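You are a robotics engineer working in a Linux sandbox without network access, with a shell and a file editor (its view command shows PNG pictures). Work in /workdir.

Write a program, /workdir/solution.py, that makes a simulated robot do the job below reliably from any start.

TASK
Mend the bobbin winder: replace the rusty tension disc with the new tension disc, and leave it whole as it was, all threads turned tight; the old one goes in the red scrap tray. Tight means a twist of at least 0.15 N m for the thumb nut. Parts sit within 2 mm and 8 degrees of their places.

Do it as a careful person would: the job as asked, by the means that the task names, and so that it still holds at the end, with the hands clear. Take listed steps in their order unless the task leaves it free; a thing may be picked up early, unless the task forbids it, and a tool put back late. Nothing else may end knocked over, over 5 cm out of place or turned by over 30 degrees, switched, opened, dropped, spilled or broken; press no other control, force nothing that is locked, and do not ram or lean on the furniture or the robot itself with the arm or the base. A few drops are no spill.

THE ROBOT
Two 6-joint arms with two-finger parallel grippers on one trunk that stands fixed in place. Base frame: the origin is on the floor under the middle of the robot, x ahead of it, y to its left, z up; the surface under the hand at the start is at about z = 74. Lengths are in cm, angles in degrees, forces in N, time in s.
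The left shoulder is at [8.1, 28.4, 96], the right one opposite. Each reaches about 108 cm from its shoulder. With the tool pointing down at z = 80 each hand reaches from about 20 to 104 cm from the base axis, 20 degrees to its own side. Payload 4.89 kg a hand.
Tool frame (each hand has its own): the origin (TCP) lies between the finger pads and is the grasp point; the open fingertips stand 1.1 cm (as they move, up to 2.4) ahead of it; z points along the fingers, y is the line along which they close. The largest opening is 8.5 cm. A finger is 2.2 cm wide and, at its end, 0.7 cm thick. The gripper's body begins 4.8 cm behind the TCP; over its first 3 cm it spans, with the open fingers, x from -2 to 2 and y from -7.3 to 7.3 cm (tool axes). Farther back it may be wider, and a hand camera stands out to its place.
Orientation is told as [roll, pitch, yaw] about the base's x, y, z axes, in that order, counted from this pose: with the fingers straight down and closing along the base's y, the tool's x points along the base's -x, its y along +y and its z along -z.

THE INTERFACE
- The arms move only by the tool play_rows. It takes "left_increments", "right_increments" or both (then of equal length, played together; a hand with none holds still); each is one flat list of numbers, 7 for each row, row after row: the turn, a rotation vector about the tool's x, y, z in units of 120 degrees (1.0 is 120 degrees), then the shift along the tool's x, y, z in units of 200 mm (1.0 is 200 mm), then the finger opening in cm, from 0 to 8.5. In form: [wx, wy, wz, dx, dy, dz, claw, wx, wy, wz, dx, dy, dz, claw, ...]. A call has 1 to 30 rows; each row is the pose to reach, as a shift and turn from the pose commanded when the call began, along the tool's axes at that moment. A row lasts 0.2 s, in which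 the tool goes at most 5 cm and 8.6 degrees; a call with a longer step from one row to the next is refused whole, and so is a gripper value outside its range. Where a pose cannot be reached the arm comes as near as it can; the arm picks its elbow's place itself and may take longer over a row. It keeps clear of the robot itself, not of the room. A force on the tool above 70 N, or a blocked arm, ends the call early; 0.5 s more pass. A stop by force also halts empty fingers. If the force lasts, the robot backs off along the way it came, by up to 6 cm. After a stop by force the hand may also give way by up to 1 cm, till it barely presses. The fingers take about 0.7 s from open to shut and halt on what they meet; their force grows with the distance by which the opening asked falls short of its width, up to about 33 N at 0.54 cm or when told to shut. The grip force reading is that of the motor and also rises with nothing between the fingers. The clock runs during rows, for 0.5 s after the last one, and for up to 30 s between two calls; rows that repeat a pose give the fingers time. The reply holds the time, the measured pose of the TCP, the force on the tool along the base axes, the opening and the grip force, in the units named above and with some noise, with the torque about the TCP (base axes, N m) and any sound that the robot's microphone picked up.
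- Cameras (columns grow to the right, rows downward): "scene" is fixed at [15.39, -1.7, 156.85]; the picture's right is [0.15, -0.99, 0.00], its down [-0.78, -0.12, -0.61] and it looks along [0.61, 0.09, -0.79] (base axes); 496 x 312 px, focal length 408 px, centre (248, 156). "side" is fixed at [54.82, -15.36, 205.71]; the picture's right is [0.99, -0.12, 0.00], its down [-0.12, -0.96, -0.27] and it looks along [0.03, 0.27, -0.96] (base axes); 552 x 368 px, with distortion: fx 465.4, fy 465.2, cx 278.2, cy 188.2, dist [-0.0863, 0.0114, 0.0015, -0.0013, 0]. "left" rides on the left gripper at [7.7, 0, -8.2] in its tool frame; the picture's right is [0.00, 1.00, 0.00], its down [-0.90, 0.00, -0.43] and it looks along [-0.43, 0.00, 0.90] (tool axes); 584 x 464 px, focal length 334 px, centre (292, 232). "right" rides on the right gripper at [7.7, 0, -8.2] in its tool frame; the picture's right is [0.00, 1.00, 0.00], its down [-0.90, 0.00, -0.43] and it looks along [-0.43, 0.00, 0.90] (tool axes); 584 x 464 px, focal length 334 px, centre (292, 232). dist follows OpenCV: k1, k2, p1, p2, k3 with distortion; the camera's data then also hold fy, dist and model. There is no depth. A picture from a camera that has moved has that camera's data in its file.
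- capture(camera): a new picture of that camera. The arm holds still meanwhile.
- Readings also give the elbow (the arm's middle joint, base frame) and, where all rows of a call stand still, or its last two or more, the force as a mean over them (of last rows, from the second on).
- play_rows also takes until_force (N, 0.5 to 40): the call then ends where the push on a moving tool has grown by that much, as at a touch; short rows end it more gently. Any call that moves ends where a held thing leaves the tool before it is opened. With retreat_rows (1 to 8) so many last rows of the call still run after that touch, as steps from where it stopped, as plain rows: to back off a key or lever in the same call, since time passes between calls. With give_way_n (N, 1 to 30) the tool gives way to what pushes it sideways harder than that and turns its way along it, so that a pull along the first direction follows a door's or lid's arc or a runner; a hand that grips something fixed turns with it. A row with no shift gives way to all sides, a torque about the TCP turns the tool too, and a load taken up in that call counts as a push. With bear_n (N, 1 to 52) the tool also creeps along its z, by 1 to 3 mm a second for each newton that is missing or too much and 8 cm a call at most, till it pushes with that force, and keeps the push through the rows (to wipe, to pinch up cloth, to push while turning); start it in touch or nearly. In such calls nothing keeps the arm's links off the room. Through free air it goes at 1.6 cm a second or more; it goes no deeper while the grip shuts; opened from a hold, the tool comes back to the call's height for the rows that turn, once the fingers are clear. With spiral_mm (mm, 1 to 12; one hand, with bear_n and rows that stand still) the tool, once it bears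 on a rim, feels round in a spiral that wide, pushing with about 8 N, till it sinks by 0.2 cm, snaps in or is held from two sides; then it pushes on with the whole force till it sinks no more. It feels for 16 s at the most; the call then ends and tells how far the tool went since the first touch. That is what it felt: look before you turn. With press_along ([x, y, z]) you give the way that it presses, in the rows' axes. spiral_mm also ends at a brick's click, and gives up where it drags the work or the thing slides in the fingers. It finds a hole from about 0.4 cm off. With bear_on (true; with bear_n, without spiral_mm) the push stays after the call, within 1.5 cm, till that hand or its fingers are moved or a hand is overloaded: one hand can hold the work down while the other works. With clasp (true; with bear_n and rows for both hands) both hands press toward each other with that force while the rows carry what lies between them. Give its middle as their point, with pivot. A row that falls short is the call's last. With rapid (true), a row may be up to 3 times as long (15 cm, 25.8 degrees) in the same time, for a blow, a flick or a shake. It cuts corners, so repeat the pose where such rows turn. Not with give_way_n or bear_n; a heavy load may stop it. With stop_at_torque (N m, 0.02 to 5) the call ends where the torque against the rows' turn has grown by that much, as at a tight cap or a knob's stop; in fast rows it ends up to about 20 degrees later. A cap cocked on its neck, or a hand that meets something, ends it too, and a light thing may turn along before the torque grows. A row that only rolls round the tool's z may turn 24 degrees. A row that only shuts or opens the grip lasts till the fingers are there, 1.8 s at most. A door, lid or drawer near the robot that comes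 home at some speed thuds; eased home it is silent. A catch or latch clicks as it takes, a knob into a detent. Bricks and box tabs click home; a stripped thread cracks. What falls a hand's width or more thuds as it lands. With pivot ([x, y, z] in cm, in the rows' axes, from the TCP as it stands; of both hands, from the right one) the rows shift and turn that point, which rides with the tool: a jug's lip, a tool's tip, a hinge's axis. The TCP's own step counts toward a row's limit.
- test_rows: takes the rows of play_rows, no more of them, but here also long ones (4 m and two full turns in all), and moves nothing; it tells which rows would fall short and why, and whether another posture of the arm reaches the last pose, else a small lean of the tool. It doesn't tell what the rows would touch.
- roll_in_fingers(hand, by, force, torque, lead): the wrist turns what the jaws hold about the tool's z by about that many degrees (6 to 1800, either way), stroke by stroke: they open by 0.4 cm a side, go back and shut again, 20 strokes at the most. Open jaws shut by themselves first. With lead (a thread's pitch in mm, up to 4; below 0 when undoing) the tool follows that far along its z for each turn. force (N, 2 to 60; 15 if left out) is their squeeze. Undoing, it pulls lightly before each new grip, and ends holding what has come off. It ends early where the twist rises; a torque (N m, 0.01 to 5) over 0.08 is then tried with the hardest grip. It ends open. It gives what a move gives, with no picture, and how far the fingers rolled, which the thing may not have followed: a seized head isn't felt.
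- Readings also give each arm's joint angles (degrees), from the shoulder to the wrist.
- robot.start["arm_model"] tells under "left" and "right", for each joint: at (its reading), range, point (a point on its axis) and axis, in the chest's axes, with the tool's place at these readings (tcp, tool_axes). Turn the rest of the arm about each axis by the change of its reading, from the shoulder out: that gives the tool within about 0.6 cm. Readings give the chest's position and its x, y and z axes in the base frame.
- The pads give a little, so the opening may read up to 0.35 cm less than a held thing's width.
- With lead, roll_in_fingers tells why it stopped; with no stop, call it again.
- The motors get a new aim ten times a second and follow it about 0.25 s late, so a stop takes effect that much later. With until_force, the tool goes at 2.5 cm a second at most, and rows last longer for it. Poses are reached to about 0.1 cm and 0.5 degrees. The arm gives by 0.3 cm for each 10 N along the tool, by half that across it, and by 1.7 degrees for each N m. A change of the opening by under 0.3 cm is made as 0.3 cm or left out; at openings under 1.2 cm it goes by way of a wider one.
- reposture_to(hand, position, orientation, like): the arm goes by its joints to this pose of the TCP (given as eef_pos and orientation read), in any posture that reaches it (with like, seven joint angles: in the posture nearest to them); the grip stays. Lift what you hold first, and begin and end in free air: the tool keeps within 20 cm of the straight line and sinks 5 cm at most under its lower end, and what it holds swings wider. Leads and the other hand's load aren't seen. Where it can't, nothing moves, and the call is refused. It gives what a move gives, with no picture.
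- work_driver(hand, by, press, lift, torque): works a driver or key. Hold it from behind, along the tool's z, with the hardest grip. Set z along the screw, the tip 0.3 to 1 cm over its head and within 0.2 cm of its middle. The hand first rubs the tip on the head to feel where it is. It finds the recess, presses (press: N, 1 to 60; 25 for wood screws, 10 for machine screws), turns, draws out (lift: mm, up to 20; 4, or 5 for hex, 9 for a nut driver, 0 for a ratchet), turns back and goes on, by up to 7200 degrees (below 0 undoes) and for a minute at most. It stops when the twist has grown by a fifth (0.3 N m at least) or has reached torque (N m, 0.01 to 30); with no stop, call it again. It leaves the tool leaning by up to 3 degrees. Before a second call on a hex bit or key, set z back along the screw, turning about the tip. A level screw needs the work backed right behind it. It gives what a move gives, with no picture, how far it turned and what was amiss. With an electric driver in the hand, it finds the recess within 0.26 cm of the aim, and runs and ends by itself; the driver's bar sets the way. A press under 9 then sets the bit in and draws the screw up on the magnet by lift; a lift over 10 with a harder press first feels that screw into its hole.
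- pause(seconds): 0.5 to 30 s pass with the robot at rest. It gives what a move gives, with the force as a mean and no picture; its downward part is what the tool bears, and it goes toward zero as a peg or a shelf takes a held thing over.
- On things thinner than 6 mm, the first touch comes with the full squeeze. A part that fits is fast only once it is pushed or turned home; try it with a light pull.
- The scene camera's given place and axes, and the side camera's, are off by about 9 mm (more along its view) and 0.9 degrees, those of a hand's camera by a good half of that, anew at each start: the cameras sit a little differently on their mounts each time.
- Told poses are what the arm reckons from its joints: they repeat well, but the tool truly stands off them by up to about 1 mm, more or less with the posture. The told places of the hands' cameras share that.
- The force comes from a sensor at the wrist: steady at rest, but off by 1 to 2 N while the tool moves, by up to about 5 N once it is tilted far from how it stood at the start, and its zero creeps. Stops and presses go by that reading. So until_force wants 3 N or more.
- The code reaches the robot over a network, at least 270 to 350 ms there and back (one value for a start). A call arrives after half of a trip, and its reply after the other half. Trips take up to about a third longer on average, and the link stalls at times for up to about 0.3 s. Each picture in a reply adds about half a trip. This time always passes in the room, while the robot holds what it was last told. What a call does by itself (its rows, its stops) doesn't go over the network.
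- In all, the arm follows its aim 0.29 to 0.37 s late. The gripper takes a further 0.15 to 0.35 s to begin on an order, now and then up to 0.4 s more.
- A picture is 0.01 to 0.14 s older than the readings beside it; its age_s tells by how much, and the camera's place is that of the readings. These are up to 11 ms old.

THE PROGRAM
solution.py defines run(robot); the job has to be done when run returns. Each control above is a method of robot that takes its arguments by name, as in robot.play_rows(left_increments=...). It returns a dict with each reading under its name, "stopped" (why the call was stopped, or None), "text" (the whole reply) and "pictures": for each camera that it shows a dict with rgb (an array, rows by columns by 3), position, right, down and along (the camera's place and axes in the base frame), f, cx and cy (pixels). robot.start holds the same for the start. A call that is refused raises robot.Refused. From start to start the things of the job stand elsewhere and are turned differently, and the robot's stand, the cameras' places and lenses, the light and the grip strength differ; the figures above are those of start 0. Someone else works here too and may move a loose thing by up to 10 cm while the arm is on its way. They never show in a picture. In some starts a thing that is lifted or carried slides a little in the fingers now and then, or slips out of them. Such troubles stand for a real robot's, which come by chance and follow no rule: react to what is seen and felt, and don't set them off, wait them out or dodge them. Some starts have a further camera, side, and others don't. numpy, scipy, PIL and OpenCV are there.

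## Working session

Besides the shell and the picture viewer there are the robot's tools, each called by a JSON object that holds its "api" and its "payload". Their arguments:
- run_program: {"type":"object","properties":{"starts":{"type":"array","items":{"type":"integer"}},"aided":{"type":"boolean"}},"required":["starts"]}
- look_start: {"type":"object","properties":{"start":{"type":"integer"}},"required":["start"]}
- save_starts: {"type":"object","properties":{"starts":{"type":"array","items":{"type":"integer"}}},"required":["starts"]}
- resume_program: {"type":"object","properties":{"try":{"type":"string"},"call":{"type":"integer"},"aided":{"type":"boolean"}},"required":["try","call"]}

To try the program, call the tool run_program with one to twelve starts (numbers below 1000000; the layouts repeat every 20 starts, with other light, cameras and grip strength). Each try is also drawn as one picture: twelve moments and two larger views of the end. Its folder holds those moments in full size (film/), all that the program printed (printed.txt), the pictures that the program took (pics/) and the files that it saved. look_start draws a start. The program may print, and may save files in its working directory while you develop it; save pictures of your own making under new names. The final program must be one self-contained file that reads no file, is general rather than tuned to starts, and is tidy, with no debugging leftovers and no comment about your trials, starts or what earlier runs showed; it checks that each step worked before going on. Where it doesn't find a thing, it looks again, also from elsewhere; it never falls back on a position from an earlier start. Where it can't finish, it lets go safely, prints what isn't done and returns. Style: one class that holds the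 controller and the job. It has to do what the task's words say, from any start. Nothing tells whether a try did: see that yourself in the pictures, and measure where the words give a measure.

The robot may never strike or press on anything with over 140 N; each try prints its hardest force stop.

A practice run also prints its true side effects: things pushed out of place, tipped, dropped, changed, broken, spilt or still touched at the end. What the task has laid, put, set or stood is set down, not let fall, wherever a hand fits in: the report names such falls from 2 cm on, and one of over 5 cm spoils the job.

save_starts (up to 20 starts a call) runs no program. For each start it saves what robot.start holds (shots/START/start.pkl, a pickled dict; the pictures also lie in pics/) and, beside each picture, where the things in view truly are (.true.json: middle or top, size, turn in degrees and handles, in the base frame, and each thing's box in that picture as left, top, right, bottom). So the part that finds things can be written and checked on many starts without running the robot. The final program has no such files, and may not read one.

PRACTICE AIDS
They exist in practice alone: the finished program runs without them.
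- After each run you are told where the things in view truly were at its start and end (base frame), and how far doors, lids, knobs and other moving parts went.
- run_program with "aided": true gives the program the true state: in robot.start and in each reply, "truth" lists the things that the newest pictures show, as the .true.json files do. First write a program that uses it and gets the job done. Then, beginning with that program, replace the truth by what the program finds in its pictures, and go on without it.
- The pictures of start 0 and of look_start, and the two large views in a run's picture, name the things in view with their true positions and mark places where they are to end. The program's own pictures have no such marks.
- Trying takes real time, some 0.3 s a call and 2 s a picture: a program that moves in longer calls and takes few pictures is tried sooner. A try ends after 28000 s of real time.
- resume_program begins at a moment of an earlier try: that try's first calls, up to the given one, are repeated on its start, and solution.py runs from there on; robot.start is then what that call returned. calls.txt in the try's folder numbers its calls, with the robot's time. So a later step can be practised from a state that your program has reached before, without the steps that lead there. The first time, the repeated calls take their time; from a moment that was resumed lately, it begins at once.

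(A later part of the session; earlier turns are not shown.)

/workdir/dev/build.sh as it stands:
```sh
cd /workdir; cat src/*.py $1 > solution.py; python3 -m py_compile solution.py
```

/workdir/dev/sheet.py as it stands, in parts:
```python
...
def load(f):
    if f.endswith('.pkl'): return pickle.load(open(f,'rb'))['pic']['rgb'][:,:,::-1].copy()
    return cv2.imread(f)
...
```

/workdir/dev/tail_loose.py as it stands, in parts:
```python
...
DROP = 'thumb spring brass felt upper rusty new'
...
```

View /workdir/runs/029_start5/film.png

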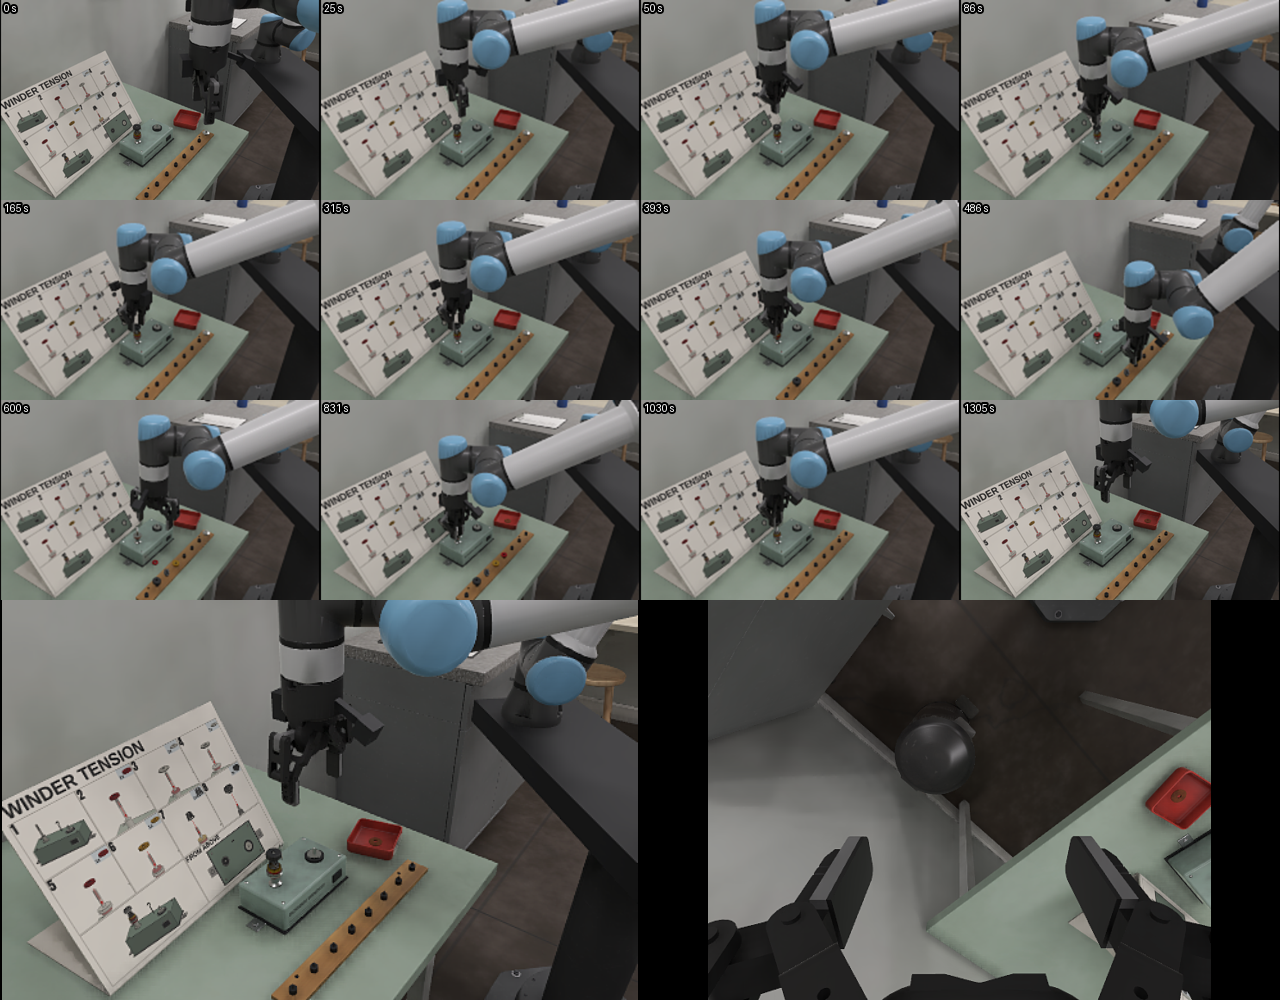

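```bash
cd /workdir; ls runs/029_start5; sed -n 1,200p runs/029_start5/full.txt | cut -c1-170 | sed -n 25,70p
```

```text
calls.txt
film
film.png
found01.pkl
full.txt
log.json
pics
printed.txt
solution.py
523 failed: locate felt washer: e +0.00 +0.00 up -0.00 F [-1. -1. -0.] gap 1.32 yaw -45 stopped in row 4 (left hand): the held thing left the tool; the commanded pose is 
549 grip felt washer: e -0.01 -0.01 up +0.03 F [-1. -0. -0.] gap 1.4 yaw -45 
565 grip felt washer: e +0.02 -0.00 up -0.01 F [-1. -1.  0.] gap 1.4 yaw -45 
610 found#1 felt washer: [-0.1 -7.1  0.4] tilt 2 az 45 s 3.96 fff [('felt ', 0)]
636 loose grip felt washer: e -0.07 -0.02 up +0.05 F [-2. -0.  5.] gap 1.96 yaw -45 
    see over felt washer [('felt ', 77.3, 0)]
653 threaded felt washer: e -0.07 -0.02 up +0.56 F [-1. -0.  0.] gap 1.96 yaw -45 stopped in row 4 
    see on peg felt washer [('felt ', 75.9, 0)]
673 grip upper disc: e +0.04 -0.04 up +0.01 F [-1. -1.  1.] gap 2.6 yaw -45 
    see lifted upper disc [('tensi', 84.8, 0), ('rusty', 81.7, 180)]
    see over upper disc [('tensi', 77.5, 0)]
698 threaded upper disc: e -0.03 -0.00 up +0.36 F [-1.  0.  1.] gap 2.56 yaw -45 stopped in row 4 
    see on peg upper disc [('tensi', 75.8, 0)]
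718 grip rusty disc: e +0.03 -0.04 up +0.00 F [-1.  0.  1.] gap 2.6 yaw -45 
    see lifted rusty disc [('felt ', 81.4, 0), ('rusty', 85.0, 178)]
740 tray: e +0.04 +0.04 up -0.00 F [-0. -0.  2.] gap 2.6 yaw -45 stopped in row 4 
    see in tray []
760 grip new disc: e -0.02 +0.00 up +0.02 F [-0.  0.  1.] gap 2.6 yaw -45 
    see over new disc []
784 threaded new disc: e -0.00 -0.04 up +0.01 F [-1. -0.  0.] gap 2.6 yaw -45 
    see on post new disc []
803 grip upper disc: e +0.00 +0.02 up -0.01 F [-1. -0.  1.] gap 2.56 yaw -45 
    see over upper disc []
825 blocked upper disc: e -0.02 -0.06 up +0.05 F [-1. -1.  2.] gap 2.52 yaw -45 stopped in row 4 
  STOP 831.2 [77.  14.8 81.7] 2.52 stopped in row 3 (left hand): it sank and bears again, or is held from two sides; the commanded pose is now the measured one
831 spiral upper disc: e -0.02 -0.05 up -3.39 F [-1.  1.  2.] gap 2.52 yaw -45 stopped in row 3 (left hand): it sank and bears again, or is held from two sides; the comma
831 threaded upper disc: e -0.03 -0.04 up -0.19 F [-1.  1.  2.] gap 2.52 yaw -45 stopped in row 3 (left hand): it sank and bears again, or is held from two sides; the com
    see on post upper disc []
856 grip felt washer: e -0.04 -0.00 up -0.02 F [-1. -0.  1.] gap 1.96 yaw -45 
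    see over felt washer []
879 threaded felt washer: e +0.01 -0.06 up +0.08 F [-1. -1.  1.] gap 1.96 yaw -45 
    see on post felt washer []
907 grip brass washer: e -0.05 +0.00 up -0.01 F [-2.  0.  1.] gap 2.28 yaw -45 
    see over brass washer []
929 threaded brass washer: e -0.07 -0.04 up -0.01 F [-2. -0.  0.] gap 2.28 yaw -45 
    see on post brass washer []
958 grip spring: e +0.10 +0.01 up +0.07 F [-2.  0.  0.] gap 1.84 yaw -45 
    see over spring []
982 blocked spring: e +0.05 -0.02 up +0.13 F [-1.  0.  1.] gap 1.84 yaw -45 stopped in row 4 
  STOP 986.6 [76.9 14.9 83. ] 1.84 stopped in row 3 (left hand): it sank and bears again, or is held from two sides; the commanded pose is now the measured one
987 spiral spring: e +0.07 -0.04 up -2.09 F [-1.  0.  1.] gap 1.84 yaw -45 stopped in row 3 (left hand): it sank and bears again, or is held from two sides; the commanded
987 threaded spring: e +0.07 -0.03 up -0.09 F [-1.  0.  1.] gap 1.84 yaw -45 stopped in row 3 (left hand): it sank and bears again, or is held from two sides; the command
    see on post spring []
1006 grip thumb nut: e +0.02 -0.01 up +0.01 F [-4. -2.  2.] gap 2.48 yaw -45 
    see over thumb nut []
1037 threaded thumb nut: e +0.01 -0.09 up +0.46 F [-2. -0.  2.] gap 2.48 yaw -45 stopped in row 4 
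```

```bash
cd /workdir; sh dev/build.sh dev/tail_loose.py; cat > dev/ev2.sh <<'E'
for d in runs/$1_start${2:-*}; do echo "== $d"; grep -E "fail|STOP|SOUND|found|loose|laid|nut top|DROP" $d/full.txt | grep -v "see blocked" | grep -v "it sank\|failed: locate" | sed 's/; the commanded.*//; s/stopped in row//' | cut -c1-${3:-125}; done
E
python3 - <<'E'
import pickle,glob,json
for s in range(20):
    f=glob.glob(f'/workdir/shots/{s}/pics/*scene*.true.json')+glob.glob(f'/workdir/shots/{s}/*scene*.true.json')
    T=json.load(open(f[0]))
    T=T if isinstance(T,list) else T.get('things',T)
    print(s,[ (t['name'][:9],t.get('centre') or t.get('top')) for t in T if 'thumb' in t['name']])
E
```

```text
0 [('thumb nut', [73.4, 11.2, 85.1])]
1 [('thumb nut', [73.4, 11.2, 85.1])]
2 [('thumb nut', [59.8, -34.0, 85.1])]
3 [('thumb nut', [66.3, 11.2, 85.1])]
4 [('thumb nut', [69.9, 7.6, 85.1])]
5 [('thumb nut', [76.9, 14.7, 85.1])]
6 [('thumb nut', [73.4, 11.2, 85.1])]
7 [('thumb nut', [69.9, 7.6, 85.1])]
8 [('thumb nut', [69.9, 7.6, 85.1])]
9 [('thumb nut', [69.9, 14.7, 85.1])]
10 [('thumb nut', [80.5, 18.2, 85.1])]
11 [('thumb nut', [69.9, 7.6, 85.1])]
12 [('thumb nut', [69.8, -39.0, 85.1])]
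13 [('thumb nut', [73.4, 11.2, 85.1])]
14 [('thumb nut', [73.4, 11.2, 85.1])]
15 [('thumb nut', [69.9, 7.6, 85.1])]
16 [('thumb nut', [73.4, 11.2, 85.1])]
17 [('thumb nut', [69.9, 7.6, 85.1])]
18 [('thumb nut', [80.5, 18.2, 85.1])]
19 [('thumb nut', [69.8, -39.0, 85.1])]
```

{"api": "run_program", "payload": {"starts": [0,2,3,4,10,12,19,7], "aided": true}}

```text
start 0: the program ran to its end; ended at 606 s after 204 calls; force stops 0; side effects: none; picture: runs/030_start0/film.png
truly, at the start (base frame, cm): tension disc middle [48.6, 5.5, 75.9], turned -135.0 degrees; tension disc middle [73.4, 11.2, 82.0], turned -135.0 degrees; brass washer middle [73.4, 11.2, 82.8], turned -135.0 degrees; tension spring middle [73.4, 11.2, 83.7], turned -135.0 degrees; thumb nut middle [73.4, 11.2, 85.1], turned -135.0 degrees; rusty tension disc middle [73.4, 11.2, 81.7], turned -135.0 degrees; red scrap tray top [54.0, -3.3, 74.4], turned -29.0 degrees; winder leaflet middle [78.3, -7.7, 87.3], turned -134.0 degrees; scrap tray middle [54.0, -3.3, 75.2], turned -119.0 degrees
truly, at the end (base frame, cm): tension disc middle [48.6, 5.5, 75.9], turned -135.0 degrees; tension disc middle [73.4, 11.2, 82.0], turned -135.0 degrees; felt washer middle [73.4, 11.2, 82.4], turned -135.0 degrees; brass washer middle [73.4, 11.2, 82.8], turned -135.0 degrees; tension spring middle [73.4, 11.2, 83.7], turned -135.0 degrees; thumb nut middle [83.7, 31.7, 74.7], turned 178.0 degrees; rusty tension disc middle [73.4, 11.2, 81.7], turned -135.0 degrees; red scrap tray top [54.0, -3.3, 74.4], turned -29.0 degrees; plastic bobbin middle [114.9, 34.3, 74.4], turned -143.0 degrees; winder leaflet middle [78.3, -7.7, 87.3], turned -134.0 degrees; bobbin case middle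 [119.0, 30.2, 74.7], turned -130.0 degrees; plastic bobbin middle [118.6, 38.0, 74.4], turned -139.0 degrees; bobbin case middle [123.0, 34.2, 74.7], turned -143.0 degrees
FAILED 605.4 the hand did not get to [83.4 29.7 88.8]: None

start 2: the program ran to its end; ended at 673 s after 253 calls; force stops 0; side effects: none; picture: runs/030_start2/film.png
truly, at the start (base frame, cm): tension disc middle [38.2, -20.5, 75.9], turned 180.0 degrees; tension disc middle [59.8, -34.0, 82.0], turned 180.0 degrees; brass washer middle [59.8, -34.0, 82.8], turned 180.0 degrees; tension spring middle [59.8, -34.0, 83.7], turned 180.0 degrees; thumb nut middle [59.8, -34.0, 85.1], turned 180.0 degrees; rusty tension disc middle [59.8, -34.0, 81.7], turned 180.0 degrees; red scrap tray top [33.3, -37.9, 74.4], turned -79.0 degrees; winder leaflet middle [58.5, -60.7, 87.3], turned 176.0 degrees; scrap tray middle [33.3, -37.9, 75.2], turned -169.0 degrees
truly, at the end (base frame, cm): tension disc middle [38.2, -20.5, 75.9], turned 180.0 degrees; tension disc middle [59.8, -34.0, 82.0], turned 180.0 degrees; brass washer middle [59.8, -34.0, 82.8], turned 180.0 degrees; tension spring middle [87.6, -19.0, 74.7], turned 163.0 degrees; thumb nut middle [66.9, -20.5, 76.4], turned 11.0 degrees; rusty tension disc middle [59.8, -34.0, 81.7], turned -180.0 degrees; red scrap tray top [33.3, -37.9, 74.4], turned -79.0 degrees; plastic bobbin middle [105.5, -47.0, 74.4], turned 172.0 degrees; plastic bobbin middle [110.7, -47.0, 74.4], turned 176.0 degrees; bobbin case middle [105.5, -52.8, 74.7], turned -175.0 degrees; bobbin case middle [111.1, -52.8, 74.7], turned 172.0 degrees
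FAILED 672.0 the hand did not get to [ 87.4 -19.4  80. ]: None

start 3: the program ran to its end; ended at 1865 s after 811 calls; force stops 1, the hardest at 70 N; side effects: mend disc is still touched; picture: runs/030_start3/film.png
truly, at the start (base frame, cm): tension disc middle [41.5, 5.4, 75.9], turned -135.0 degrees; tension disc middle [66.3, 11.2, 82.0], turned -135.0 degrees; felt washer middle [66.3, 11.2, 82.4], turned -135.0 degrees; brass washer middle [66.3, 11.2, 82.8], turned -135.0 degrees; tension spring middle [66.3, 11.2, 83.7], turned -135.0 degrees; thumb nut middle [66.3, 11.2, 85.1], turned -135.0 degrees; rusty tension disc middle [66.3, 11.2, 81.7], turned -135.0 degrees; red scrap tray top [52.4, -7.4, 74.4], turned -56.0 degrees; scrap tray middle [52.4, -7.4, 75.2], turned -146.0 degrees; winder leaflet middle [78.7, -9.4, 87.3], turned -142.0 degrees
truly, at the end (base frame, cm): tension disc middle [41.5, 5.4, 75.9], turned -135.0 degrees; tension disc middle [70.7, 24.9, 74.2], turned 60.0 degrees; brass washer middle [55.1, 18.9, 75.9], turned -134.0 degrees; tension spring middle [58.5, 22.4, 76.4], turned 101.0 degrees; thumb nut middle [61.9, 25.8, 76.4], turned -115.0 degrees; red scrap tray top [52.4, -7.4, 74.4], turned -56.0 degrees; winder leaflet middle [78.8, -9.5, 87.3], turned -142.0 degrees; scrap tray middle [52.4, -7.4, 75.2], turned -146.0 degrees; plastic bobbin middle [107.8, 34.3, 74.4], turned -143.0 degrees; bobbin case middle [111.9, 30.2, 74.7], turned -130.0 degrees; plastic bobbin middle [111.5, 38.0, 74.4], turned -139.0 degrees
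FAILED 1863.4 the upper disc could not be picked up again

start 4: the program ran to its end; ended at 686 s after 244 calls; force stops 0; side effects: none; picture: runs/030_start4/film.png
truly, at the start (base frame, cm): tension disc middle [45.0, 1.9, 75.9], turned -135.0 degrees; tension disc middle [69.9, 7.6, 82.0], turned -135.0 degrees; brass washer middle [69.9, 7.6, 82.8], turned -135.0 degrees; tension spring middle [69.9, 7.6, 83.7], turned -135.0 degrees; thumb nut middle [69.9, 7.6, 85.1], turned -135.0 degrees; rusty tension disc middle [69.9, 7.6, 81.7], turned -135.0 degrees; red scrap tray top [52.7, -9.9, 74.4], turned -39.0 degrees; scrap tray middle [52.7, -9.9, 75.2], turned -129.0 degrees
truly, at the end (base frame, cm): tension disc middle [45.0, 1.9, 75.9], turned -135.0 degrees; tension disc middle [69.9, 7.6, 82.0], turned -135.0 degrees; felt washer middle [69.9, 7.6, 82.4], turned -135.0 degrees; brass washer middle [69.9, 7.6, 82.8], turned -135.0 degrees; tension spring middle [69.9, 7.6, 83.7], turned -135.0 degrees; thumb nut middle [79.8, 28.5, 74.7], turned -16.0 degrees; rusty tension disc middle [69.9, 7.6, 81.7], turned -135.0 degrees; red scrap tray top [52.7, -9.9, 74.4], turned -39.0 degrees; winder leaflet middle [83.4, -6.8, 87.3], turned -137.0 degrees; plastic bobbin middle [111.4, 30.8, 74.4], turned -143.0 degrees; bobbin case middle [115.5, 26.7, 74.7], turned -130.0 degrees; plastic bobbin middle [115.0, 34.4, 74.4], turned -139.0 degrees; bobbin case middle [119.4, 30.6, 74.7], turned -143.0 degrees; hemming foot middle [120.2, 21.9, 75.2], turned -130.0 degrees
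FAILED 684.5 the hand did not get to [79.8 26.  88.8]: None

start 10: the program ran to its end; ended at 897 s after 367 calls; force stops 0; side effects: none; picture: runs/030_start10/film.png
truly, at the start (base frame, cm): tension disc middle [55.6, 12.5, 75.9], turned -135.0 degrees; tension disc middle [80.5, 18.2, 82.0], turned -135.0 degrees; brass washer middle [80.5, 18.2, 82.8], turned -135.0 degrees; tension spring middle [80.5, 18.2, 83.7], turned -135.0 degrees; thumb nut middle [80.5, 18.2, 85.1], turned -135.0 degrees; rusty tension disc middle [80.5, 18.2, 81.7], turned -135.0 degrees; red scrap tray top [64.6, -0.3, 74.4], turned -33.0 degrees; scrap tray middle [64.6, -0.3, 75.2], turned -123.0 degrees
truly, at the end (base frame, cm): tension disc middle [55.6, 12.5, 75.9], turned -135.0 degrees; tension disc middle [80.4, 18.2, 82.0], turned -135.0 degrees; felt washer middle [80.4, 18.2, 82.4], turned -135.0 degrees; brass washer middle [80.4, 18.2, 82.8], turned -135.0 degrees; tension spring middle [90.4, 37.8, 74.7], turned -17.0 degrees; thumb nut middle [75.9, 32.9, 76.4], turned 40.0 degrees; rusty tension disc middle [80.4, 18.2, 81.7], turned -135.0 degrees; red scrap tray top [64.6, -0.3, 74.4], turned -33.0 degrees; plastic bobbin middle [122.0, 41.4, 74.4], turned -143.0 degrees; bobbin case middle [126.1, 37.3, 74.7], turned -130.0 degrees; plastic bobbin middle [125.7, 45.0, 74.4], turned -139.0 degrees; scrap tray middle [64.6, -0.3, 75.2], turned -123.0 degrees; winder leaflet middle [91.9, -7.7, 87.3], turned -129.0 degrees
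FAILED 895.9 the hand did not get to [90.2 36.6 88.8]: None

start 12: the program ran to its end; ended at 612 s after 210 calls; force stops 0; side effects: none; picture: runs/030_start12/film.png
truly, at the start (base frame, cm): tension disc middle [48.2, -25.5, 75.9], turned 180.0 degrees; tension disc middle [69.8, -39.0, 82.0], turned 180.0 degrees; brass washer middle [69.8, -39.0, 82.8], turned 180.0 degrees; tension spring middle [69.8, -39.0, 83.7], turned 180.0 degrees; thumb nut middle [69.8, -39.0, 85.1], turned 180.0 degrees; rusty tension disc middle [69.8, -39.0, 81.7], turned 180.0 degrees; red scrap tray top [46.6, -36.8, 74.4], turned -106.0 degrees; winder leaflet middle [62.8, -64.5, 87.3], turned 161.0 degrees; scrap tray middle [46.6, -36.8, 75.2], turned 164.0 degrees
truly, at the end (base frame, cm): tension disc middle [48.2, -25.5, 75.9], turned 180.0 degrees; thumb nut middle [84.5, -35.5, 74.7], turned 56.0 degrees; red scrap tray top [46.6, -36.8, 74.4], turned -106.0 degrees; plastic bobbin middle [115.5, -52.0, 74.4], turned 172.0 degrees; winder leaflet middle [62.8, -64.5, 87.3], turned 161.0 degrees; bobbin case middle [115.5, -57.8, 74.7], turned -175.0 degrees; scrap tray middle [46.6, -36.8, 75.2], turned 164.0 degrees; plastic bobbin middle [120.7, -52.0, 74.4], turned 176.0 degrees; bobbin case middle [121.1, -57.8, 74.7], turned 172.0 degrees; hemming foot middle [115.5, -64.5, 75.2], turned -175.0 degrees
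FAILED 610.4 the hand did not get to [ 85.  -34.   78.8]: None

start 19: the program ran to its end; ended at 603 s after 209 calls; force stops 0; side effects: none; picture: runs/030_start19/film.png
truly, at the start (base frame, cm): tension disc middle [48.2, -25.5, 75.9], turned 180.0 degrees; tension disc middle [69.8, -39.0, 82.0], turned 180.0 degrees; brass washer middle [69.8, -39.0, 82.8], turned 180.0 degrees; tension spring middle [69.8, -39.0, 83.7], turned 180.0 degrees; thumb nut middle [69.8, -39.0, 85.1], turned 180.0 degrees; rusty tension disc middle [69.8, -39.0, 81.7], turned 180.0 degrees; red scrap tray top [46.8, -42.0, 74.4], turned -99.0 degrees; scrap tray middle [46.8, -42.0, 75.2], turned 171.0 degrees; winder leaflet middle [67.7, -61.5, 87.3], turned 175.0 degrees
truly, at the end (base frame, cm): tension disc middle [48.2, -25.5, 75.9], turned 180.0 degrees; tension disc middle [69.8, -39.0, 82.0], turned -180.0 degrees; brass washer middle [69.8, -39.0, 82.8], turned -180.0 degrees; tension spring middle [69.8, -39.0, 83.7], turned -180.0 degrees; thumb nut middle [85.7, -33.5, 74.7], turned -84.0 degrees; rusty tension disc middle [69.8, -39.0, 81.7], turned -180.0 degrees; red scrap tray top [46.8, -42.0, 74.4], turned -99.0 degrees; winder leaflet middle [67.7, -61.5, 87.3], turned 175.0 degrees; plastic bobbin middle [115.5, -52.0, 74.4], turned 172.0 degrees; bobbin case middle [115.5, -57.8, 74.7], turned -175.0 degrees; plastic bobbin middle [120.7, -52.0, 74.4], turned 176.0 degrees; scrap tray middle [46.8, -42.0, 75.2], turned 171.0 degrees; bobbin case middle [121.1, -57.8, 74.7], turned 172.0 degrees; hemming foot middle [115.5, -64.5, 75.2], turned -175.0 degrees
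FAILED 601.6 the hand did not get to [ 85.  -34.2  78.8]: None

start 7: the program ran to its end; ended at 1347 s after 566 calls; force stops 0; side effects: mend nut is still touched; picture: runs/030_start7/film.png
truly, at the start (base frame, cm): tension disc middle [45.0, 1.9, 75.9], turned -135.0 degrees; tension disc middle [69.9, 7.6, 82.0], turned -135.0 degrees; felt washer middle [69.9, 7.6, 82.4], turned -135.0 degrees; brass washer middle [69.9, 7.6, 82.8], turned -135.0 degrees; tension spring middle [69.9, 7.6, 83.7], turned -135.0 degrees; thumb nut middle [69.9, 7.6, 85.1], turned -135.0 degrees; rusty tension disc middle [69.9, 7.6, 81.7], turned -135.0 degrees; red scrap tray top [49.7, -8.8, 74.4], turned -56.0 degrees; winder leaflet middle [75.0, -12.9, 87.3], turned -133.0 degrees; scrap tray middle [49.7, -8.8, 75.2], turned -146.0 degrees
truly, at the end (base frame, cm): tension disc middle [45.0, 1.9, 75.9], turned -135.0 degrees; tension disc middle [69.9, 7.6, 82.0], turned -135.0 degrees; felt washer middle [69.9, 7.6, 82.4], turned -135.0 degrees; brass washer middle [69.9, 7.6, 82.8], turned -135.0 degrees; tension spring middle [14.9, -15.6, 5.3], turned -101.0 degrees; thumb nut middle [79.4, 11.8, 74.7], turned -169.0 degrees; rusty tension disc middle [69.9, 7.7, 81.7], turned -135.0 degrees; red scrap tray top [49.7, -8.8, 74.4], turned -56.0 degrees; winder leaflet middle [75.0, -12.9, 87.3], turned -133.0 degrees; scrap tray middle [49.7, -8.8, 75.2], turned -146.0 degrees
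FAILED 1346.0 the spring could not be picked up again
```

```bash
cd /workdir; sh dev/ev2.sh 030
```

```text
== runs/030_start0
DROP thumb nut -12 -13 5 0
458 found#1 thumb nut: [-15.2  -5.2   0.6] tilt 178 az -135 s 2.27 sss []
482 loose grip thumb nut: e +0.06 +0.16 up +0.03 F [-1.  2.  3.] gap 2.48 yaw -5 
503 laid thumb nut: e -0.01 -0.03 up +0.04 F [-0. -1.  0.] gap 2.48 yaw -5  3 
526 found#2 thumb nut: [20.  -6.   0.6] tilt 178 az -135 s 2.72 sss [('thumb', 180)]
553 loose grip thumb nut: e +0.04 +0.03 up +0.06 F [ 1. -1.  3.] gap 2.48 yaw 90 
567 laid thumb nut: e +0.82 -0.05 up +0.49 F [-1.  1. -2.] gap 2.48 yaw 90  3 
    see failed []
== runs/030_start10
DROP thumb nut 15 -17 9 30
429 found#1 thumb nut: [ 14.9 -17.2   0.9] tilt 162 az 175 s 2.47 sss [('thumb', 0)]
455 loose grip thumb nut: e +0.03 -0.00 up -0.06 F [-1.  0. -0.] gap 2.48 yaw -45 
474 laid thumb nut: e +0.01 -0.05 up +0.16 F [-0. -0.  0.] gap 2.48 yaw -45  3 
497 found#2 thumb nut: [19.9 -5.9  1. ] tilt 0 az 45 s 2.71 sss [('thumb', 0)]
522 loose grip thumb nut: e -0.05 -0.01 up -0.04 F [0. 0. 1.] gap 2.48 yaw -45 
DROP spring -1 -7 14 30
673 found#3 spring: [-16.7 -10.1   1. ] tilt 100 az 110 s 1.65 sss [('tensi', 104)]
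705 loose grip spring: e -0.00 +0.01 up +0.58 F [-1.  0.  2.] gap 1.84 yaw -115 
729 laid spring: e +0.01 -0.00 up +0.87 F [-0.  0. -0.] gap 1.84 yaw 90  3 
755 found#4 spring: [20.  -5.8  0.9] tilt 100 az -51 s 1.99 sss [('tensi', 104)]
780 loose grip spring: e -0.02 -0.01 up +0.06 F [-0.  1.  5.] gap 1.79 yaw 84 
793 laid spring: e +0.88 +0.00 up +0.54 F [-0. -1. -1.] gap 1.79 yaw 90  3 
    see failed []
== runs/030_start12
DROP thumb nut -3 -7 14 55
449 found#1 thumb nut: [ 1.6 -8.8  0.6] tilt 178 az 180 s 2.53 sss []
475 loose grip thumb nut: e -0.01 +0.04 up +0.02 F [-1. -0.  6.] gap 2.49 yaw -90 
495 laid thumb nut: e +0.06 -0.02 up +0.04 F [ 0. -1.  1.] gap 2.49 yaw -90  3 
517 found#2 thumb nut: [20.1 -6.1  0.6] tilt 178 az 180 s 2.77 sss []
542 loose grip thumb nut: e -0.05 +0.01 up +0.01 F [0. 0. 5.] gap 2.49 yaw 45 
607 laid thumb nut: e +3.80 +2.88 up -1.76 F [1. 1. 2.] gap 2.44 yaw 46  3 
    see failed [('thumb', 74.7, 180)]
== runs/030_start19
DROP thumb nut -3 -3 14 55
447 found#1 thumb nut: [16.3  2.   1.4] tilt 90 az 23 s 2.50 sss [('thumb', 90)]
471 loose grip thumb nut: e +0.00 +0.03 up +0.02 F [1. 0. 1.] gap 2.48 yaw -66 
490 laid thumb nut: e +0.07 +0.02 up +0.67 F [2. 2. 1.] gap 2.48 yaw -135  3 
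511 found#2 thumb nut: [20.3 -5.6  1.3] tilt 90 az -45 s 2.55 sss [('thumb', 90)]
536 loose grip thumb nut: e -0.02 -0.00 up +0.01 F [ 3.  2. -1.] gap 2.4 yaw 45 
599 laid thumb nut: e +3.80 +2.71 up -1.72 F [-1.  0.  3.] gap 2.4 yaw 45  3 
    see failed [('thumb', 74.7, 0)]
== runs/030_start2
DROP thumb nut -10 -8 14 55
438 found#1 thumb nut: [-11.4 -10.3   1.2] tilt 24 az -11 s 2.54 sss [('thumb', 18)]
467 loose grip thumb nut: e +0.02 +0.04 up +0.31 F [ 0. -0.  3.] gap 2.43 yaw -100 
486 laid thumb nut: e +0.01 -0.04 up +0.87 F [1. 1. 1.] gap 2.43 yaw -100  3 
507 found#2 thumb nut: [20.  -6.5  1.1] tilt 2 az 0 s 2.73 sss [('thumb', 0)]
531 loose grip thumb nut: e -0.02 +0.00 up +0.02 F [0. 0. 1.] gap 2.43 yaw -90 
DROP spring 15 -16 5 0
    see failed [('tensi', 74.7, 0)]
== runs/030_start3
DROP thumb nut 7 -13 4 0
420 found#1 thumb nut: [ 5.3 -7.   1.1] tilt 18 az 2 s 2.54 sss [('thumb', 0)]
445 loose grip thumb nut: e +0.03 +0.05 up -0.04 F [-0.  0.  1.] gap 2.44 yaw -45 
464 laid thumb nut: e -0.02 +0.01 up +0.38 F [-0.  0.  0.] gap 2.44 yaw -45  3 
486 found#2 thumb nut: [20. -6.  1.] tilt 2 az 45 s 2.77 sss [('thumb', 0)]
511 loose grip thumb nut: e +0.00 -0.01 up +0.05 F [0. 0. 1.] gap 2.44 yaw -45 
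DROP spring 9 0 14 30
656 found#3 spring: [-7.5 11.9  0.3] tilt 2 az 45 s 1.82 sss [('tensi', 0)]
680 loose grip spring: e +0.04 -0.02 up +1.01 F [-0.  1.  1.] gap 1.36 yaw -75 
698 found#4 spring: [-6.4 11.8  1. ] tilt 100 az -22 s 1.70 sss [('tensi', 104)]
723 loose grip spring: e +0.03 -0.01 up +0.04 F [-0.  0.  0.] gap 1.8 yaw -68 
742 laid spring: e +0.01 -0.00 up +0.35 F [-0.  1.  1.] gap 1.8 yaw -90  3 
763 found#5 spring: [20.  -5.9  1.1] tilt 105 az -49 s 1.96 sss [('tensi', 104)]
791 loose grip spring: e +0.02 -0.03 up +0.07 F [-1.  2.  6.] gap 1.8 yaw 86 
804 laid spring: e +0.90 +0.02 up +0.50 F [2. 1. 1.] gap 1.8 yaw 90  3 
830 found#6 spring: [21.  -6.7  0.2] tilt 2 az -45 s 2.27 sss [('tensi', 0)]
857 loose grip spring: e -0.01 +0.02 up +0.07 F [0. 1. 4.] gap 1.84 yaw -45 
DROP brass washer 0 -6 13 0
990 found#7 brass washer: [-0.2 -8.3  0.4] tilt 2 az -135 s 3.09 bbs [('brass', 0)]
1023 loose grip brass washer: e +0.01 -0.01 up +0.04 F [-0.  1.  3.] gap 2.28 yaw -45 
  STOP 1073.1 [70.8 24.3 78. ] 1.4  5 (left hand): the held thing left the tool
DROP felt washer 12 -6 4 0
1158 found#8 felt washer: [12.3 -6.2  0.4] tilt 2 az 135 s 3.85 fff [('felt ', 0)]
1183 loose grip felt washer: e -0.02 -0.06 up +0.05 F [-1. -0.  6.] gap 1.96 yaw -45 
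1230 failed cling upper disc: e +0.00 +0.00 up -0.00 F [ 0.  1. -0.] gap 2.6 yaw -45 
DROP upper disc 13 -6 5 0
1355 found#9 upper disc: [13.1 -6.6  0.2] tilt 178 az 45 s 1.66 sss [('tensi', 180)]
1388 loose grip upper disc: e -0.05 -0.03 up +0.23 F [-1.  1.  6.] gap 2.08 yaw -45 
1406 found#10 upper disc: [13.1 -6.6  0.4] tilt 171 az 59 s 1.61 sss [('tensi', 180)]
1430 loose grip upper disc: e -0.10 +0.01 up +0.23 F [-0.  1.  5.] gap 2.04 yaw -45 
1448 found#11 upper disc: [13.  -6.6  0.3] tilt 178 az 45 s 1.66 sss []
1474 loose grip upper disc: e -0.01 +0.08 up +0.23 F [-0.  1.  6.] gap 2.04 yaw -45 
1492 found#12 upper disc: [13.  -6.7  0.3] tilt 178 az 45 s 1.65 sss []
1516 loose grip upper disc: e -0.01 +0.05 up +0.22 F [-0.  0.  6.] gap 2.04 yaw -45 
1534 found#13 upper disc: [13.1 -6.7  0.2] tilt 178 az 45 s 1.65 sss [('tensi', 180)]
1565 loose grip upper disc: e -0.02 +0.02 up +0.23 F [-2. -0.  6.] gap 2.04 yaw -45 
1583 found#14 upper disc: [13.1 -6.7  0.2] tilt 178 az 45 s 1.66 sss [('tensi', 180)]
1608 loose grip upper disc: e -0.10 +0.05 up +0.22 F [1. 1. 5.] gap 2.04 yaw -45 
1626 found#15 upper disc: [13.1 -6.7  0.3] tilt 178 az 45 s 1.59 sss [('tensi', 180)]
  STOP 1651.3 [70.9 25.2 74.3] 2.04  2 (left hand): the held thing left the tool
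1651 loose grip upper disc: e +0.02 +0.06 up +0.31 F [-0.  2.  2.] gap 2.04 yaw -45  2 (left hand): the held thing left the t
1669 found#16 upper disc: [13.  -6.7  0.2] tilt 178 az 45 s 1.63 sss [('tensi', 180)]
  STOP 1692.6 [70.8 25.  74. ] 2.44  1 (left hand): the force on the tool passed its limit at 70 N (the readings are from aft
1693 loose grip upper disc: e -0.01 -0.09 up +0.10 F [-0.  1.  1.] gap 2.44 yaw -46  1 (left hand): the force on the tool pas
1710 found#17 upper disc: [12.8 -6.7  0.2] tilt 178 az 45 s 1.65 sss []
1734 loose grip upper disc: e -0.04 +0.02 up +0.24 F [-0.  1.  6.] gap 2.0 yaw -45 
1752 found#18 upper disc: [12.7 -6.7  0.4] tilt 172 az 79 s 1.62 sss []
1776 loose grip upper disc: e -0.03 +0.05 up +0.24 F [-1.  1.  6.] gap 2.04 yaw -45 
1793 found#19 upper disc: [12.7 -6.7  0.3] tilt 178 az 45 s 1.60 sss [('tensi', 180)]
  STOP 1819.3 [70.7 24.9 74.2] 2.0  2 (left hand): the held thing left the tool
1819 loose grip upper disc: e +0.01 +0.01 up +0.23 F [-0.  2.  3.] gap 2.0 yaw -45  2 (left hand): the held thing left the to
1837 found#20 upper disc: [12.7 -6.7  0.2] tilt 178 az 45 s 1.62 sss []
1863 loose grip upper disc: e -0.08 +0.06 up +0.21 F [0. 0. 5.] gap 2.04 yaw -45 
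    see failed [('tensi', 74.2, 180)]
== runs/030_start4
DROP thumb nut 11 -7 9 55
446 found#1 thumb nut: [12.7 -8.9  0.7] tilt 160 az 178 s 2.62 sss [('thumb', 180)]
473 loose grip thumb nut: e -0.01 -0.02 up +0.03 F [0. 0. 0.] gap 2.41 yaw -45 
492 laid thumb nut: e -0.02 -0.03 up +0.02 F [0. 0. 1.] gap 2.41 yaw -45  3 
513 found#2 thumb nut: [18.8 -7.6  1.4] tilt 111 az 86 s 0.20 sss []
561 found#3 thumb nut: [ 23.6 -11.5   0.6] tilt 178 az -135 s 2.76 sss [('thumb', 180)]
587 loose grip thumb nut: e -0.01 -0.02 up +0.01 F [0. 0. 2.] gap 2.48 yaw -45 
606 laid thumb nut: e -0.01 -0.03 up +0.02 F [0. 0. 0.] gap 2.48 yaw -45  4 
628 found#4 thumb nut: [20.  -6.   0.5] tilt 178 az -135 s 2.78 sss [('thumb', 180)]
653 loose grip thumb nut: e +0.01 -0.06 up +0.00 F [0. 1. 3.] gap 2.48 yaw 90 
667 laid thumb nut: e +0.85 +0.01 up +0.46 F [ 0. -1. -0.] gap 2.48 yaw 90  3 
    see failed [('thumb', 74.7, 0)]
== runs/030_start7
DROP thumb nut -2 -8 14 30
432 found#1 thumb nut: [-0.9 -7.9  0.9] tilt 164 az 174 s 2.45 sss [('thumb', 0)]
457 loose grip thumb nut: e -0.01 +0.01 up -0.05 F [ 0. -0.  1.] gap 2.4 yaw -45 
476 laid thumb nut: e -0.03 -0.00 up +0.09 F [ 0. -0.  1.] gap 2.4 yaw -45  3 
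498 found#2 thumb nut: [19.9 -6.   1. ] tilt 2 az -45 s 2.73 sss [('thumb', 0)]
523 loose grip thumb nut: e -0.00 +0.02 up -0.04 F [-0. -0.  1.] gap 2.45 yaw -45 
DROP spring 6 -14 5 0
669 found#3 spring: [  7.3 -13.3   1.5] tilt 26 az -10 s 1.44 sss [('thumb', 0)]
692 loose grip spring: e +0.04 +0.21 up +0.02 F [-6.  5.  4.] gap 2.4 yaw 45 
713 found#4 spring: [  7.7 -13.2   2.1] tilt 139 az -110 s 1.18 ssw []
758 found#5 spring: [ 7.3 -1.4  0.7] tilt 44 az 122 s 1.46 sss []
784 loose grip spring: e +0.02 +0.02 up +0.04 F [-0.  1.  3.] gap 2.45 yaw -102 
801 found#6 spring: [ 9.8 -1.8  0.6] tilt 35 az -53 s 1.62 sss [('thumb', 180)]
827 loose grip spring: e +0.03 +0.04 up +1.06 F [0. 0. 3.] gap 1.35 yaw -98 
844 found#7 spring: [11.8 -2.7  0.9] tilt 80 az 0 s 0.46 sss [('thumb', 0)]
889 found#8 spring: [11.2 -4.3  0.8] tilt 35 az 11 s 1.45 sss [('thumb', 0)]
912 loose grip spring: e -0.03 +0.05 up +0.01 F [0. 0. 1.] gap 2.4 yaw -34 
930 found#9 spring: [10.8 -7.1  1.3] tilt 133 az -168 s 1.40 sss []
957 loose grip spring: e +0.00 +0.04 up -0.00 F [0. 0. 1.] gap 2.45 yaw -33 
975 found#10 spring: [11.5 -6.8  0.6] tilt 35 az -49 s 1.57 sss []
1002 loose grip spring: e -0.01 +0.02 up +1.09 F [ 1. -0.  3.] gap 1.27 yaw -94 
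1018 found#11 spring: [11.1 -6.5  0.5] tilt 26 az -4 s 1.59 sss [('thumb', 180)]
1044 loose grip spring: e +0.04 +0.03 up +1.06 F [-0. -0.  2.] gap 1.27 yaw -45 
1061 found#12 spring: [10.2 -5.5  1.3] tilt 145 az 109 s 0.17 sss []
1108 found#13 spring: [ 9.7 -0.4  0.6] tilt 28 az -29 s 1.44 sss [('thumb', 0)]
1133 loose grip spring: e +0.04 +0.02 up +0.03 F [-0.  0.  1.] gap 2.48 yaw -45 
1150 found#14 spring: [9.5 1.9 0.9] tilt 105 az -31 s 0.33 sss [('thumb', 180)]
1196 found#15 spring: [10.2  3.9  0.6] tilt 41 az 137 s 1.59 sss [('thumb', 180)]
1220 loose grip spring: e -0.03 -0.03 up +1.07 F [0. 0. 3.] gap 1.4 yaw -88 
1236 found#16 spring: [9.7 4.9 0.6] tilt 32 az 45 s 1.40 sss [('thumb', 0)]
1262 loose grip spring: e -0.03 +0.04 up +0.04 F [ 0. -0.  2.] gap 2.48 yaw -0 
1280 found#17 spring: [10.   4.   0.6] tilt 37 az 57 s 1.40 sss [('thumb', 0)]
1302 loose grip spring: e +0.05 -0.04 up +0.05 F [ 0. -1.  3.] gap 2.48 yaw 12 
1321 found#18 spring: [9.8 3.6 0.5] tilt 30 az -36 s 1.40 sss [('thumb', 0)]
1346 loose grip spring: e -0.05 +0.04 up +1.46 F [1. 0. 3.] gap 1.2 yaw -81 
    see failed [('thumb', 74.7, 0)]
```

```bash
cd /workdir; for s in 0 12 2; do echo == $s; tail -n 8 runs/030_start$s/calls.txt | cut -c1-260; done; cat dev/exp.sh; cat dev/x2.py | head -30; python3 - <<'E'
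import pickle
for s in (0,12):
    st=pickle.load(open(f'/workdir/shots/{s}/start.pkl','rb'))
    for h in ('left','right'): print(s,h,st['arm_model'][h])
E
```

```text
== 0
197 598.9 s play_rows
198 600.3 s play_rows
199 601.5 s play_rows
200 602.7 s play_rows
201 604.1 s play_rows
202 605.4 s play_rows
203 605.7 s capture
204 606.1 s capture
== 12
203 602.7 s play_rows
204 604.1 s play_rows
205 605.5 s play_rows
206 606.9 s play_rows
207 609.2 s play_rows
208 610.4 s play_rows
209 610.7 s capture
210 611.2 s capture
== 2
246 663.9 s play_rows
247 664.2 s capture
248 666.6 s play_rows
249 666.9 s capture
250 670.7 s play_rows
251 672.0 s play_rows
252 672.3 s capture
253 672.7 s capture
# usage: exp.sh RUN tailfile  -> solution.py with the state of RUN and tail's experiment(job)
cd /workdir
python3 - $1 > /tmp/state.py <<'P'
import json,sys,pickle,re
J=json.load(open(f'runs/{sys.argv[1]}/log.json'))
m=pickle.load(open('shots/0/start.pkl','rb'))['arm_model']
print(f'''
def run(robot):
    job = Dev(robot); robot.start.setdefault('arm_model', {m!r})
    job.mount, top, job.pegs, job.yaw = np.array({J['mount']}), np.array({J['nut']}), np.array({J['pegs']}), {J['yaw']}
    job.hand = 'left' if top[1] > 0 else 'right'; job.table = top[2] - NUT_TOP; job.post = at_height(top, job.table)
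    job.facing = job.yaw
    job.opening = job.gap() - (0.6 if job.reading('grip_force') > 8 else 0)
    if hasattr(job, 'restore'): job.restore()
    experiment(job)
''')
P
sed '/^def run/,$d' dev/tail_full.py > /tmp/t.py; cat src/*.py /tmp/t.py $2 /tmp/state.py > solution.py; python3 -m py_compile solution.py
def experiment(job):
    def see():
        r = job.robot.capture(camera=job.hand)
        T = [t for t in r.get('truth') or [] if 'centre' in t and np.linalg.norm((t['centre'] - job.post)[:2]) < 1]
        g = lambda n: next((t for t in T if t['name'].startswith(n)), None)
        u, r = g('tension disc'), g('rusty')
        return ((r['yaw'] - u['yaw'] + 180) % 360 - 180 if u and r else None)
    ev = []
    job.note = lambda tag, tip: ev.append(tag.replace(' upper disc', '').replace('failed', '').strip(': ')[0]); job.snap = lambda tag: None
    for k in range(34):
        job.yaw = job.facing; ev.append('|')
        job.grip_on_post(UPPER); ev.pop()
        job.move(job.tip() - .12 * UP); job.release(UPPER)
        try: job.take_off(UPPER)
        except RuntimeError as e: ev.append('X'); continue
        job.lower(job.spot(0, 0, POST_TIP - .8), .15)
        d = see(); job.yaw += d or 0; job.move(job.tip()); ev.append(f'{d:.0f}' if d is not None else '?')
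        job.lower(job.spot(0, 0, UPPER.foot)); job.release(UPPER)
    print(''.join(ev))
0 left {'at': [-8.94, 8.36, 0.01, 86.14, 94.55, 90.1, -8.84], 'range': [[-170.0, 170.0], [-95.0, 112.0], [0.0, 0.0], [2.0, 164.0], [-66.0, 273.0], [-170.0, 170.0], [-175.0, 175.0]], 'point': [[6.0, 42.0, 0.0], [8.14, 28.37, 0.0], [8.14, 28.37, 0.0], [12.21, 42.27, 42.05], [50.82, 48.34, 38.98], [52.79, 35.79, 38.98], [62.67, 37.37, 28.99]], 'axis': [[0.0, 0.0, -1.0], [-0.1553, 0.9879, 0.0], [0.0, 0.0, 0.0], [-0.1553, 0.9879, 0.0], [0.1553, -0.9879, 0.0], [0.9879, 0.1553, 0.0011], [-0.0008, -0.002, 1.0]], 'slides': [False, False, False, False, False, False, False], 'tcp': [62.69, 37.39, 14.78], 'tool_axes': [[-1.0, -0.0017, -0.0008], [-0.0017, 1.0, 0.002], [0.0008, 0.002, -1.0]]}
0 right {'at': [2.99, 13.62, 0.0, 86.79, 100.47, 89.94, 2.95], 'range': [[-170.0, 170.0], [-95.0, 112.0], [0.0, 0.0], [2.0, 164.0], [-66.0, 273.0], [-170.0, 170.0], [-175.0, 175.0]], 'point': [[6.0, -42.0, 0.0], [5.28, -28.22, 0.0], [5.28, -28.22, 0.0], [15.96, -40.78, 41.3], [54.46, -38.76, 34.22], [53.8, -26.08, 34.22], [63.79, -25.55, 24.23]], 'axis': [[0.0, 0.0, 1.0], [-0.0522, 0.9986, 0.0], [0.0, 0.0, 0.0], [-0.0522, 0.9986, 0.0], [0.0522, -0.9986, 0.0], [-0.9986, -0.0522, -0.001], [0.0009, 0.0011, -1.0]], 'slides': [False, False, False, False, False, False, False], 'tcp': [63.81, -25.53, 10.02], 'tool_axes': [[-1.0, -0.0008, -0.0009], [-0.0008, 1.0, 0.0011], [0.0009, 0.0011, -1.0]]}
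12 left {'at': [29.63, 22.62, 0.01, 75.4, 98.05, 90.0, 29.64], 'range': [[-170.0, 170.0], [-95.0, 112.0], [0.0, 0.0], [2.0, 164.0], [-66.0, 273.0], [-170.0, 170.0], [-175.0, 175.0]], 'point': [[6.0, 42.0, 0.0], [-0.82, 30.0, 0.0], [-0.82, 30.0, 0.0], [19.86, 33.31, 39.23], [53.6, 14.12, 33.77], [47.32, 3.08, 33.77], [56.02, -1.87, 23.77]], 'axis': [[0.0, 0.0, -1.0], [0.4944, 0.8692, 0.0], [0.0, 0.0, 0.0], [0.4944, 0.8692, 0.0], [-0.4944, -0.8692, 0.0], [0.8692, -0.4944, 0.0007], [-0.0006, 0.0004, 1.0]], 'slides': [False, False, False, False, False, False, False], 'tcp': [56.03, -1.87, 9.57], 'tool_axes': [[-1.0, -0.0001, -0.0006], [-0.0001, 1.0, -0.0004], [0.0006, -0.0004, -1.0]]}
12 right {'at': [-33.68, -14.18, 0.0, 109.65, 95.54, 89.95, -33.65], 'range': [[-170.0, 170.0], [-95.0, 112.0], [0.0, 0.0], [2.0, 164.0], [-66.0, 273.0], [-170.0, 170.0], [-175.0, 175.0]], 'point': [[6.0, -42.0, 0.0], [13.65, -30.52, 0.0], [13.65, -30.52, 0.0], [-2.27, -35.65, 41.21], [30.2, -57.28, 37.47], [37.24, -46.72, 37.47], [45.58, -52.26, 27.48]], 'axis': [[0.0, 0.0, 1.0], [0.5545, 0.8322, 0.0], [0.0, 0.0, 0.0], [0.5545, 0.8322, 0.0], [-0.5545, -0.8322, 0.0], [-0.8322, 0.5545, -0.0012], [0.0015, 0.0001, -1.0]], 'slides': [False, False, False, False, False, False, False], 'tcp': [45.6, -52.26, 13.28], 'tool_axes': [[-1.0, 0.0006, -0.0015], [0.0006, 1.0, 0.0001], [0.0015, 0.0001, -1.0]]}
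```

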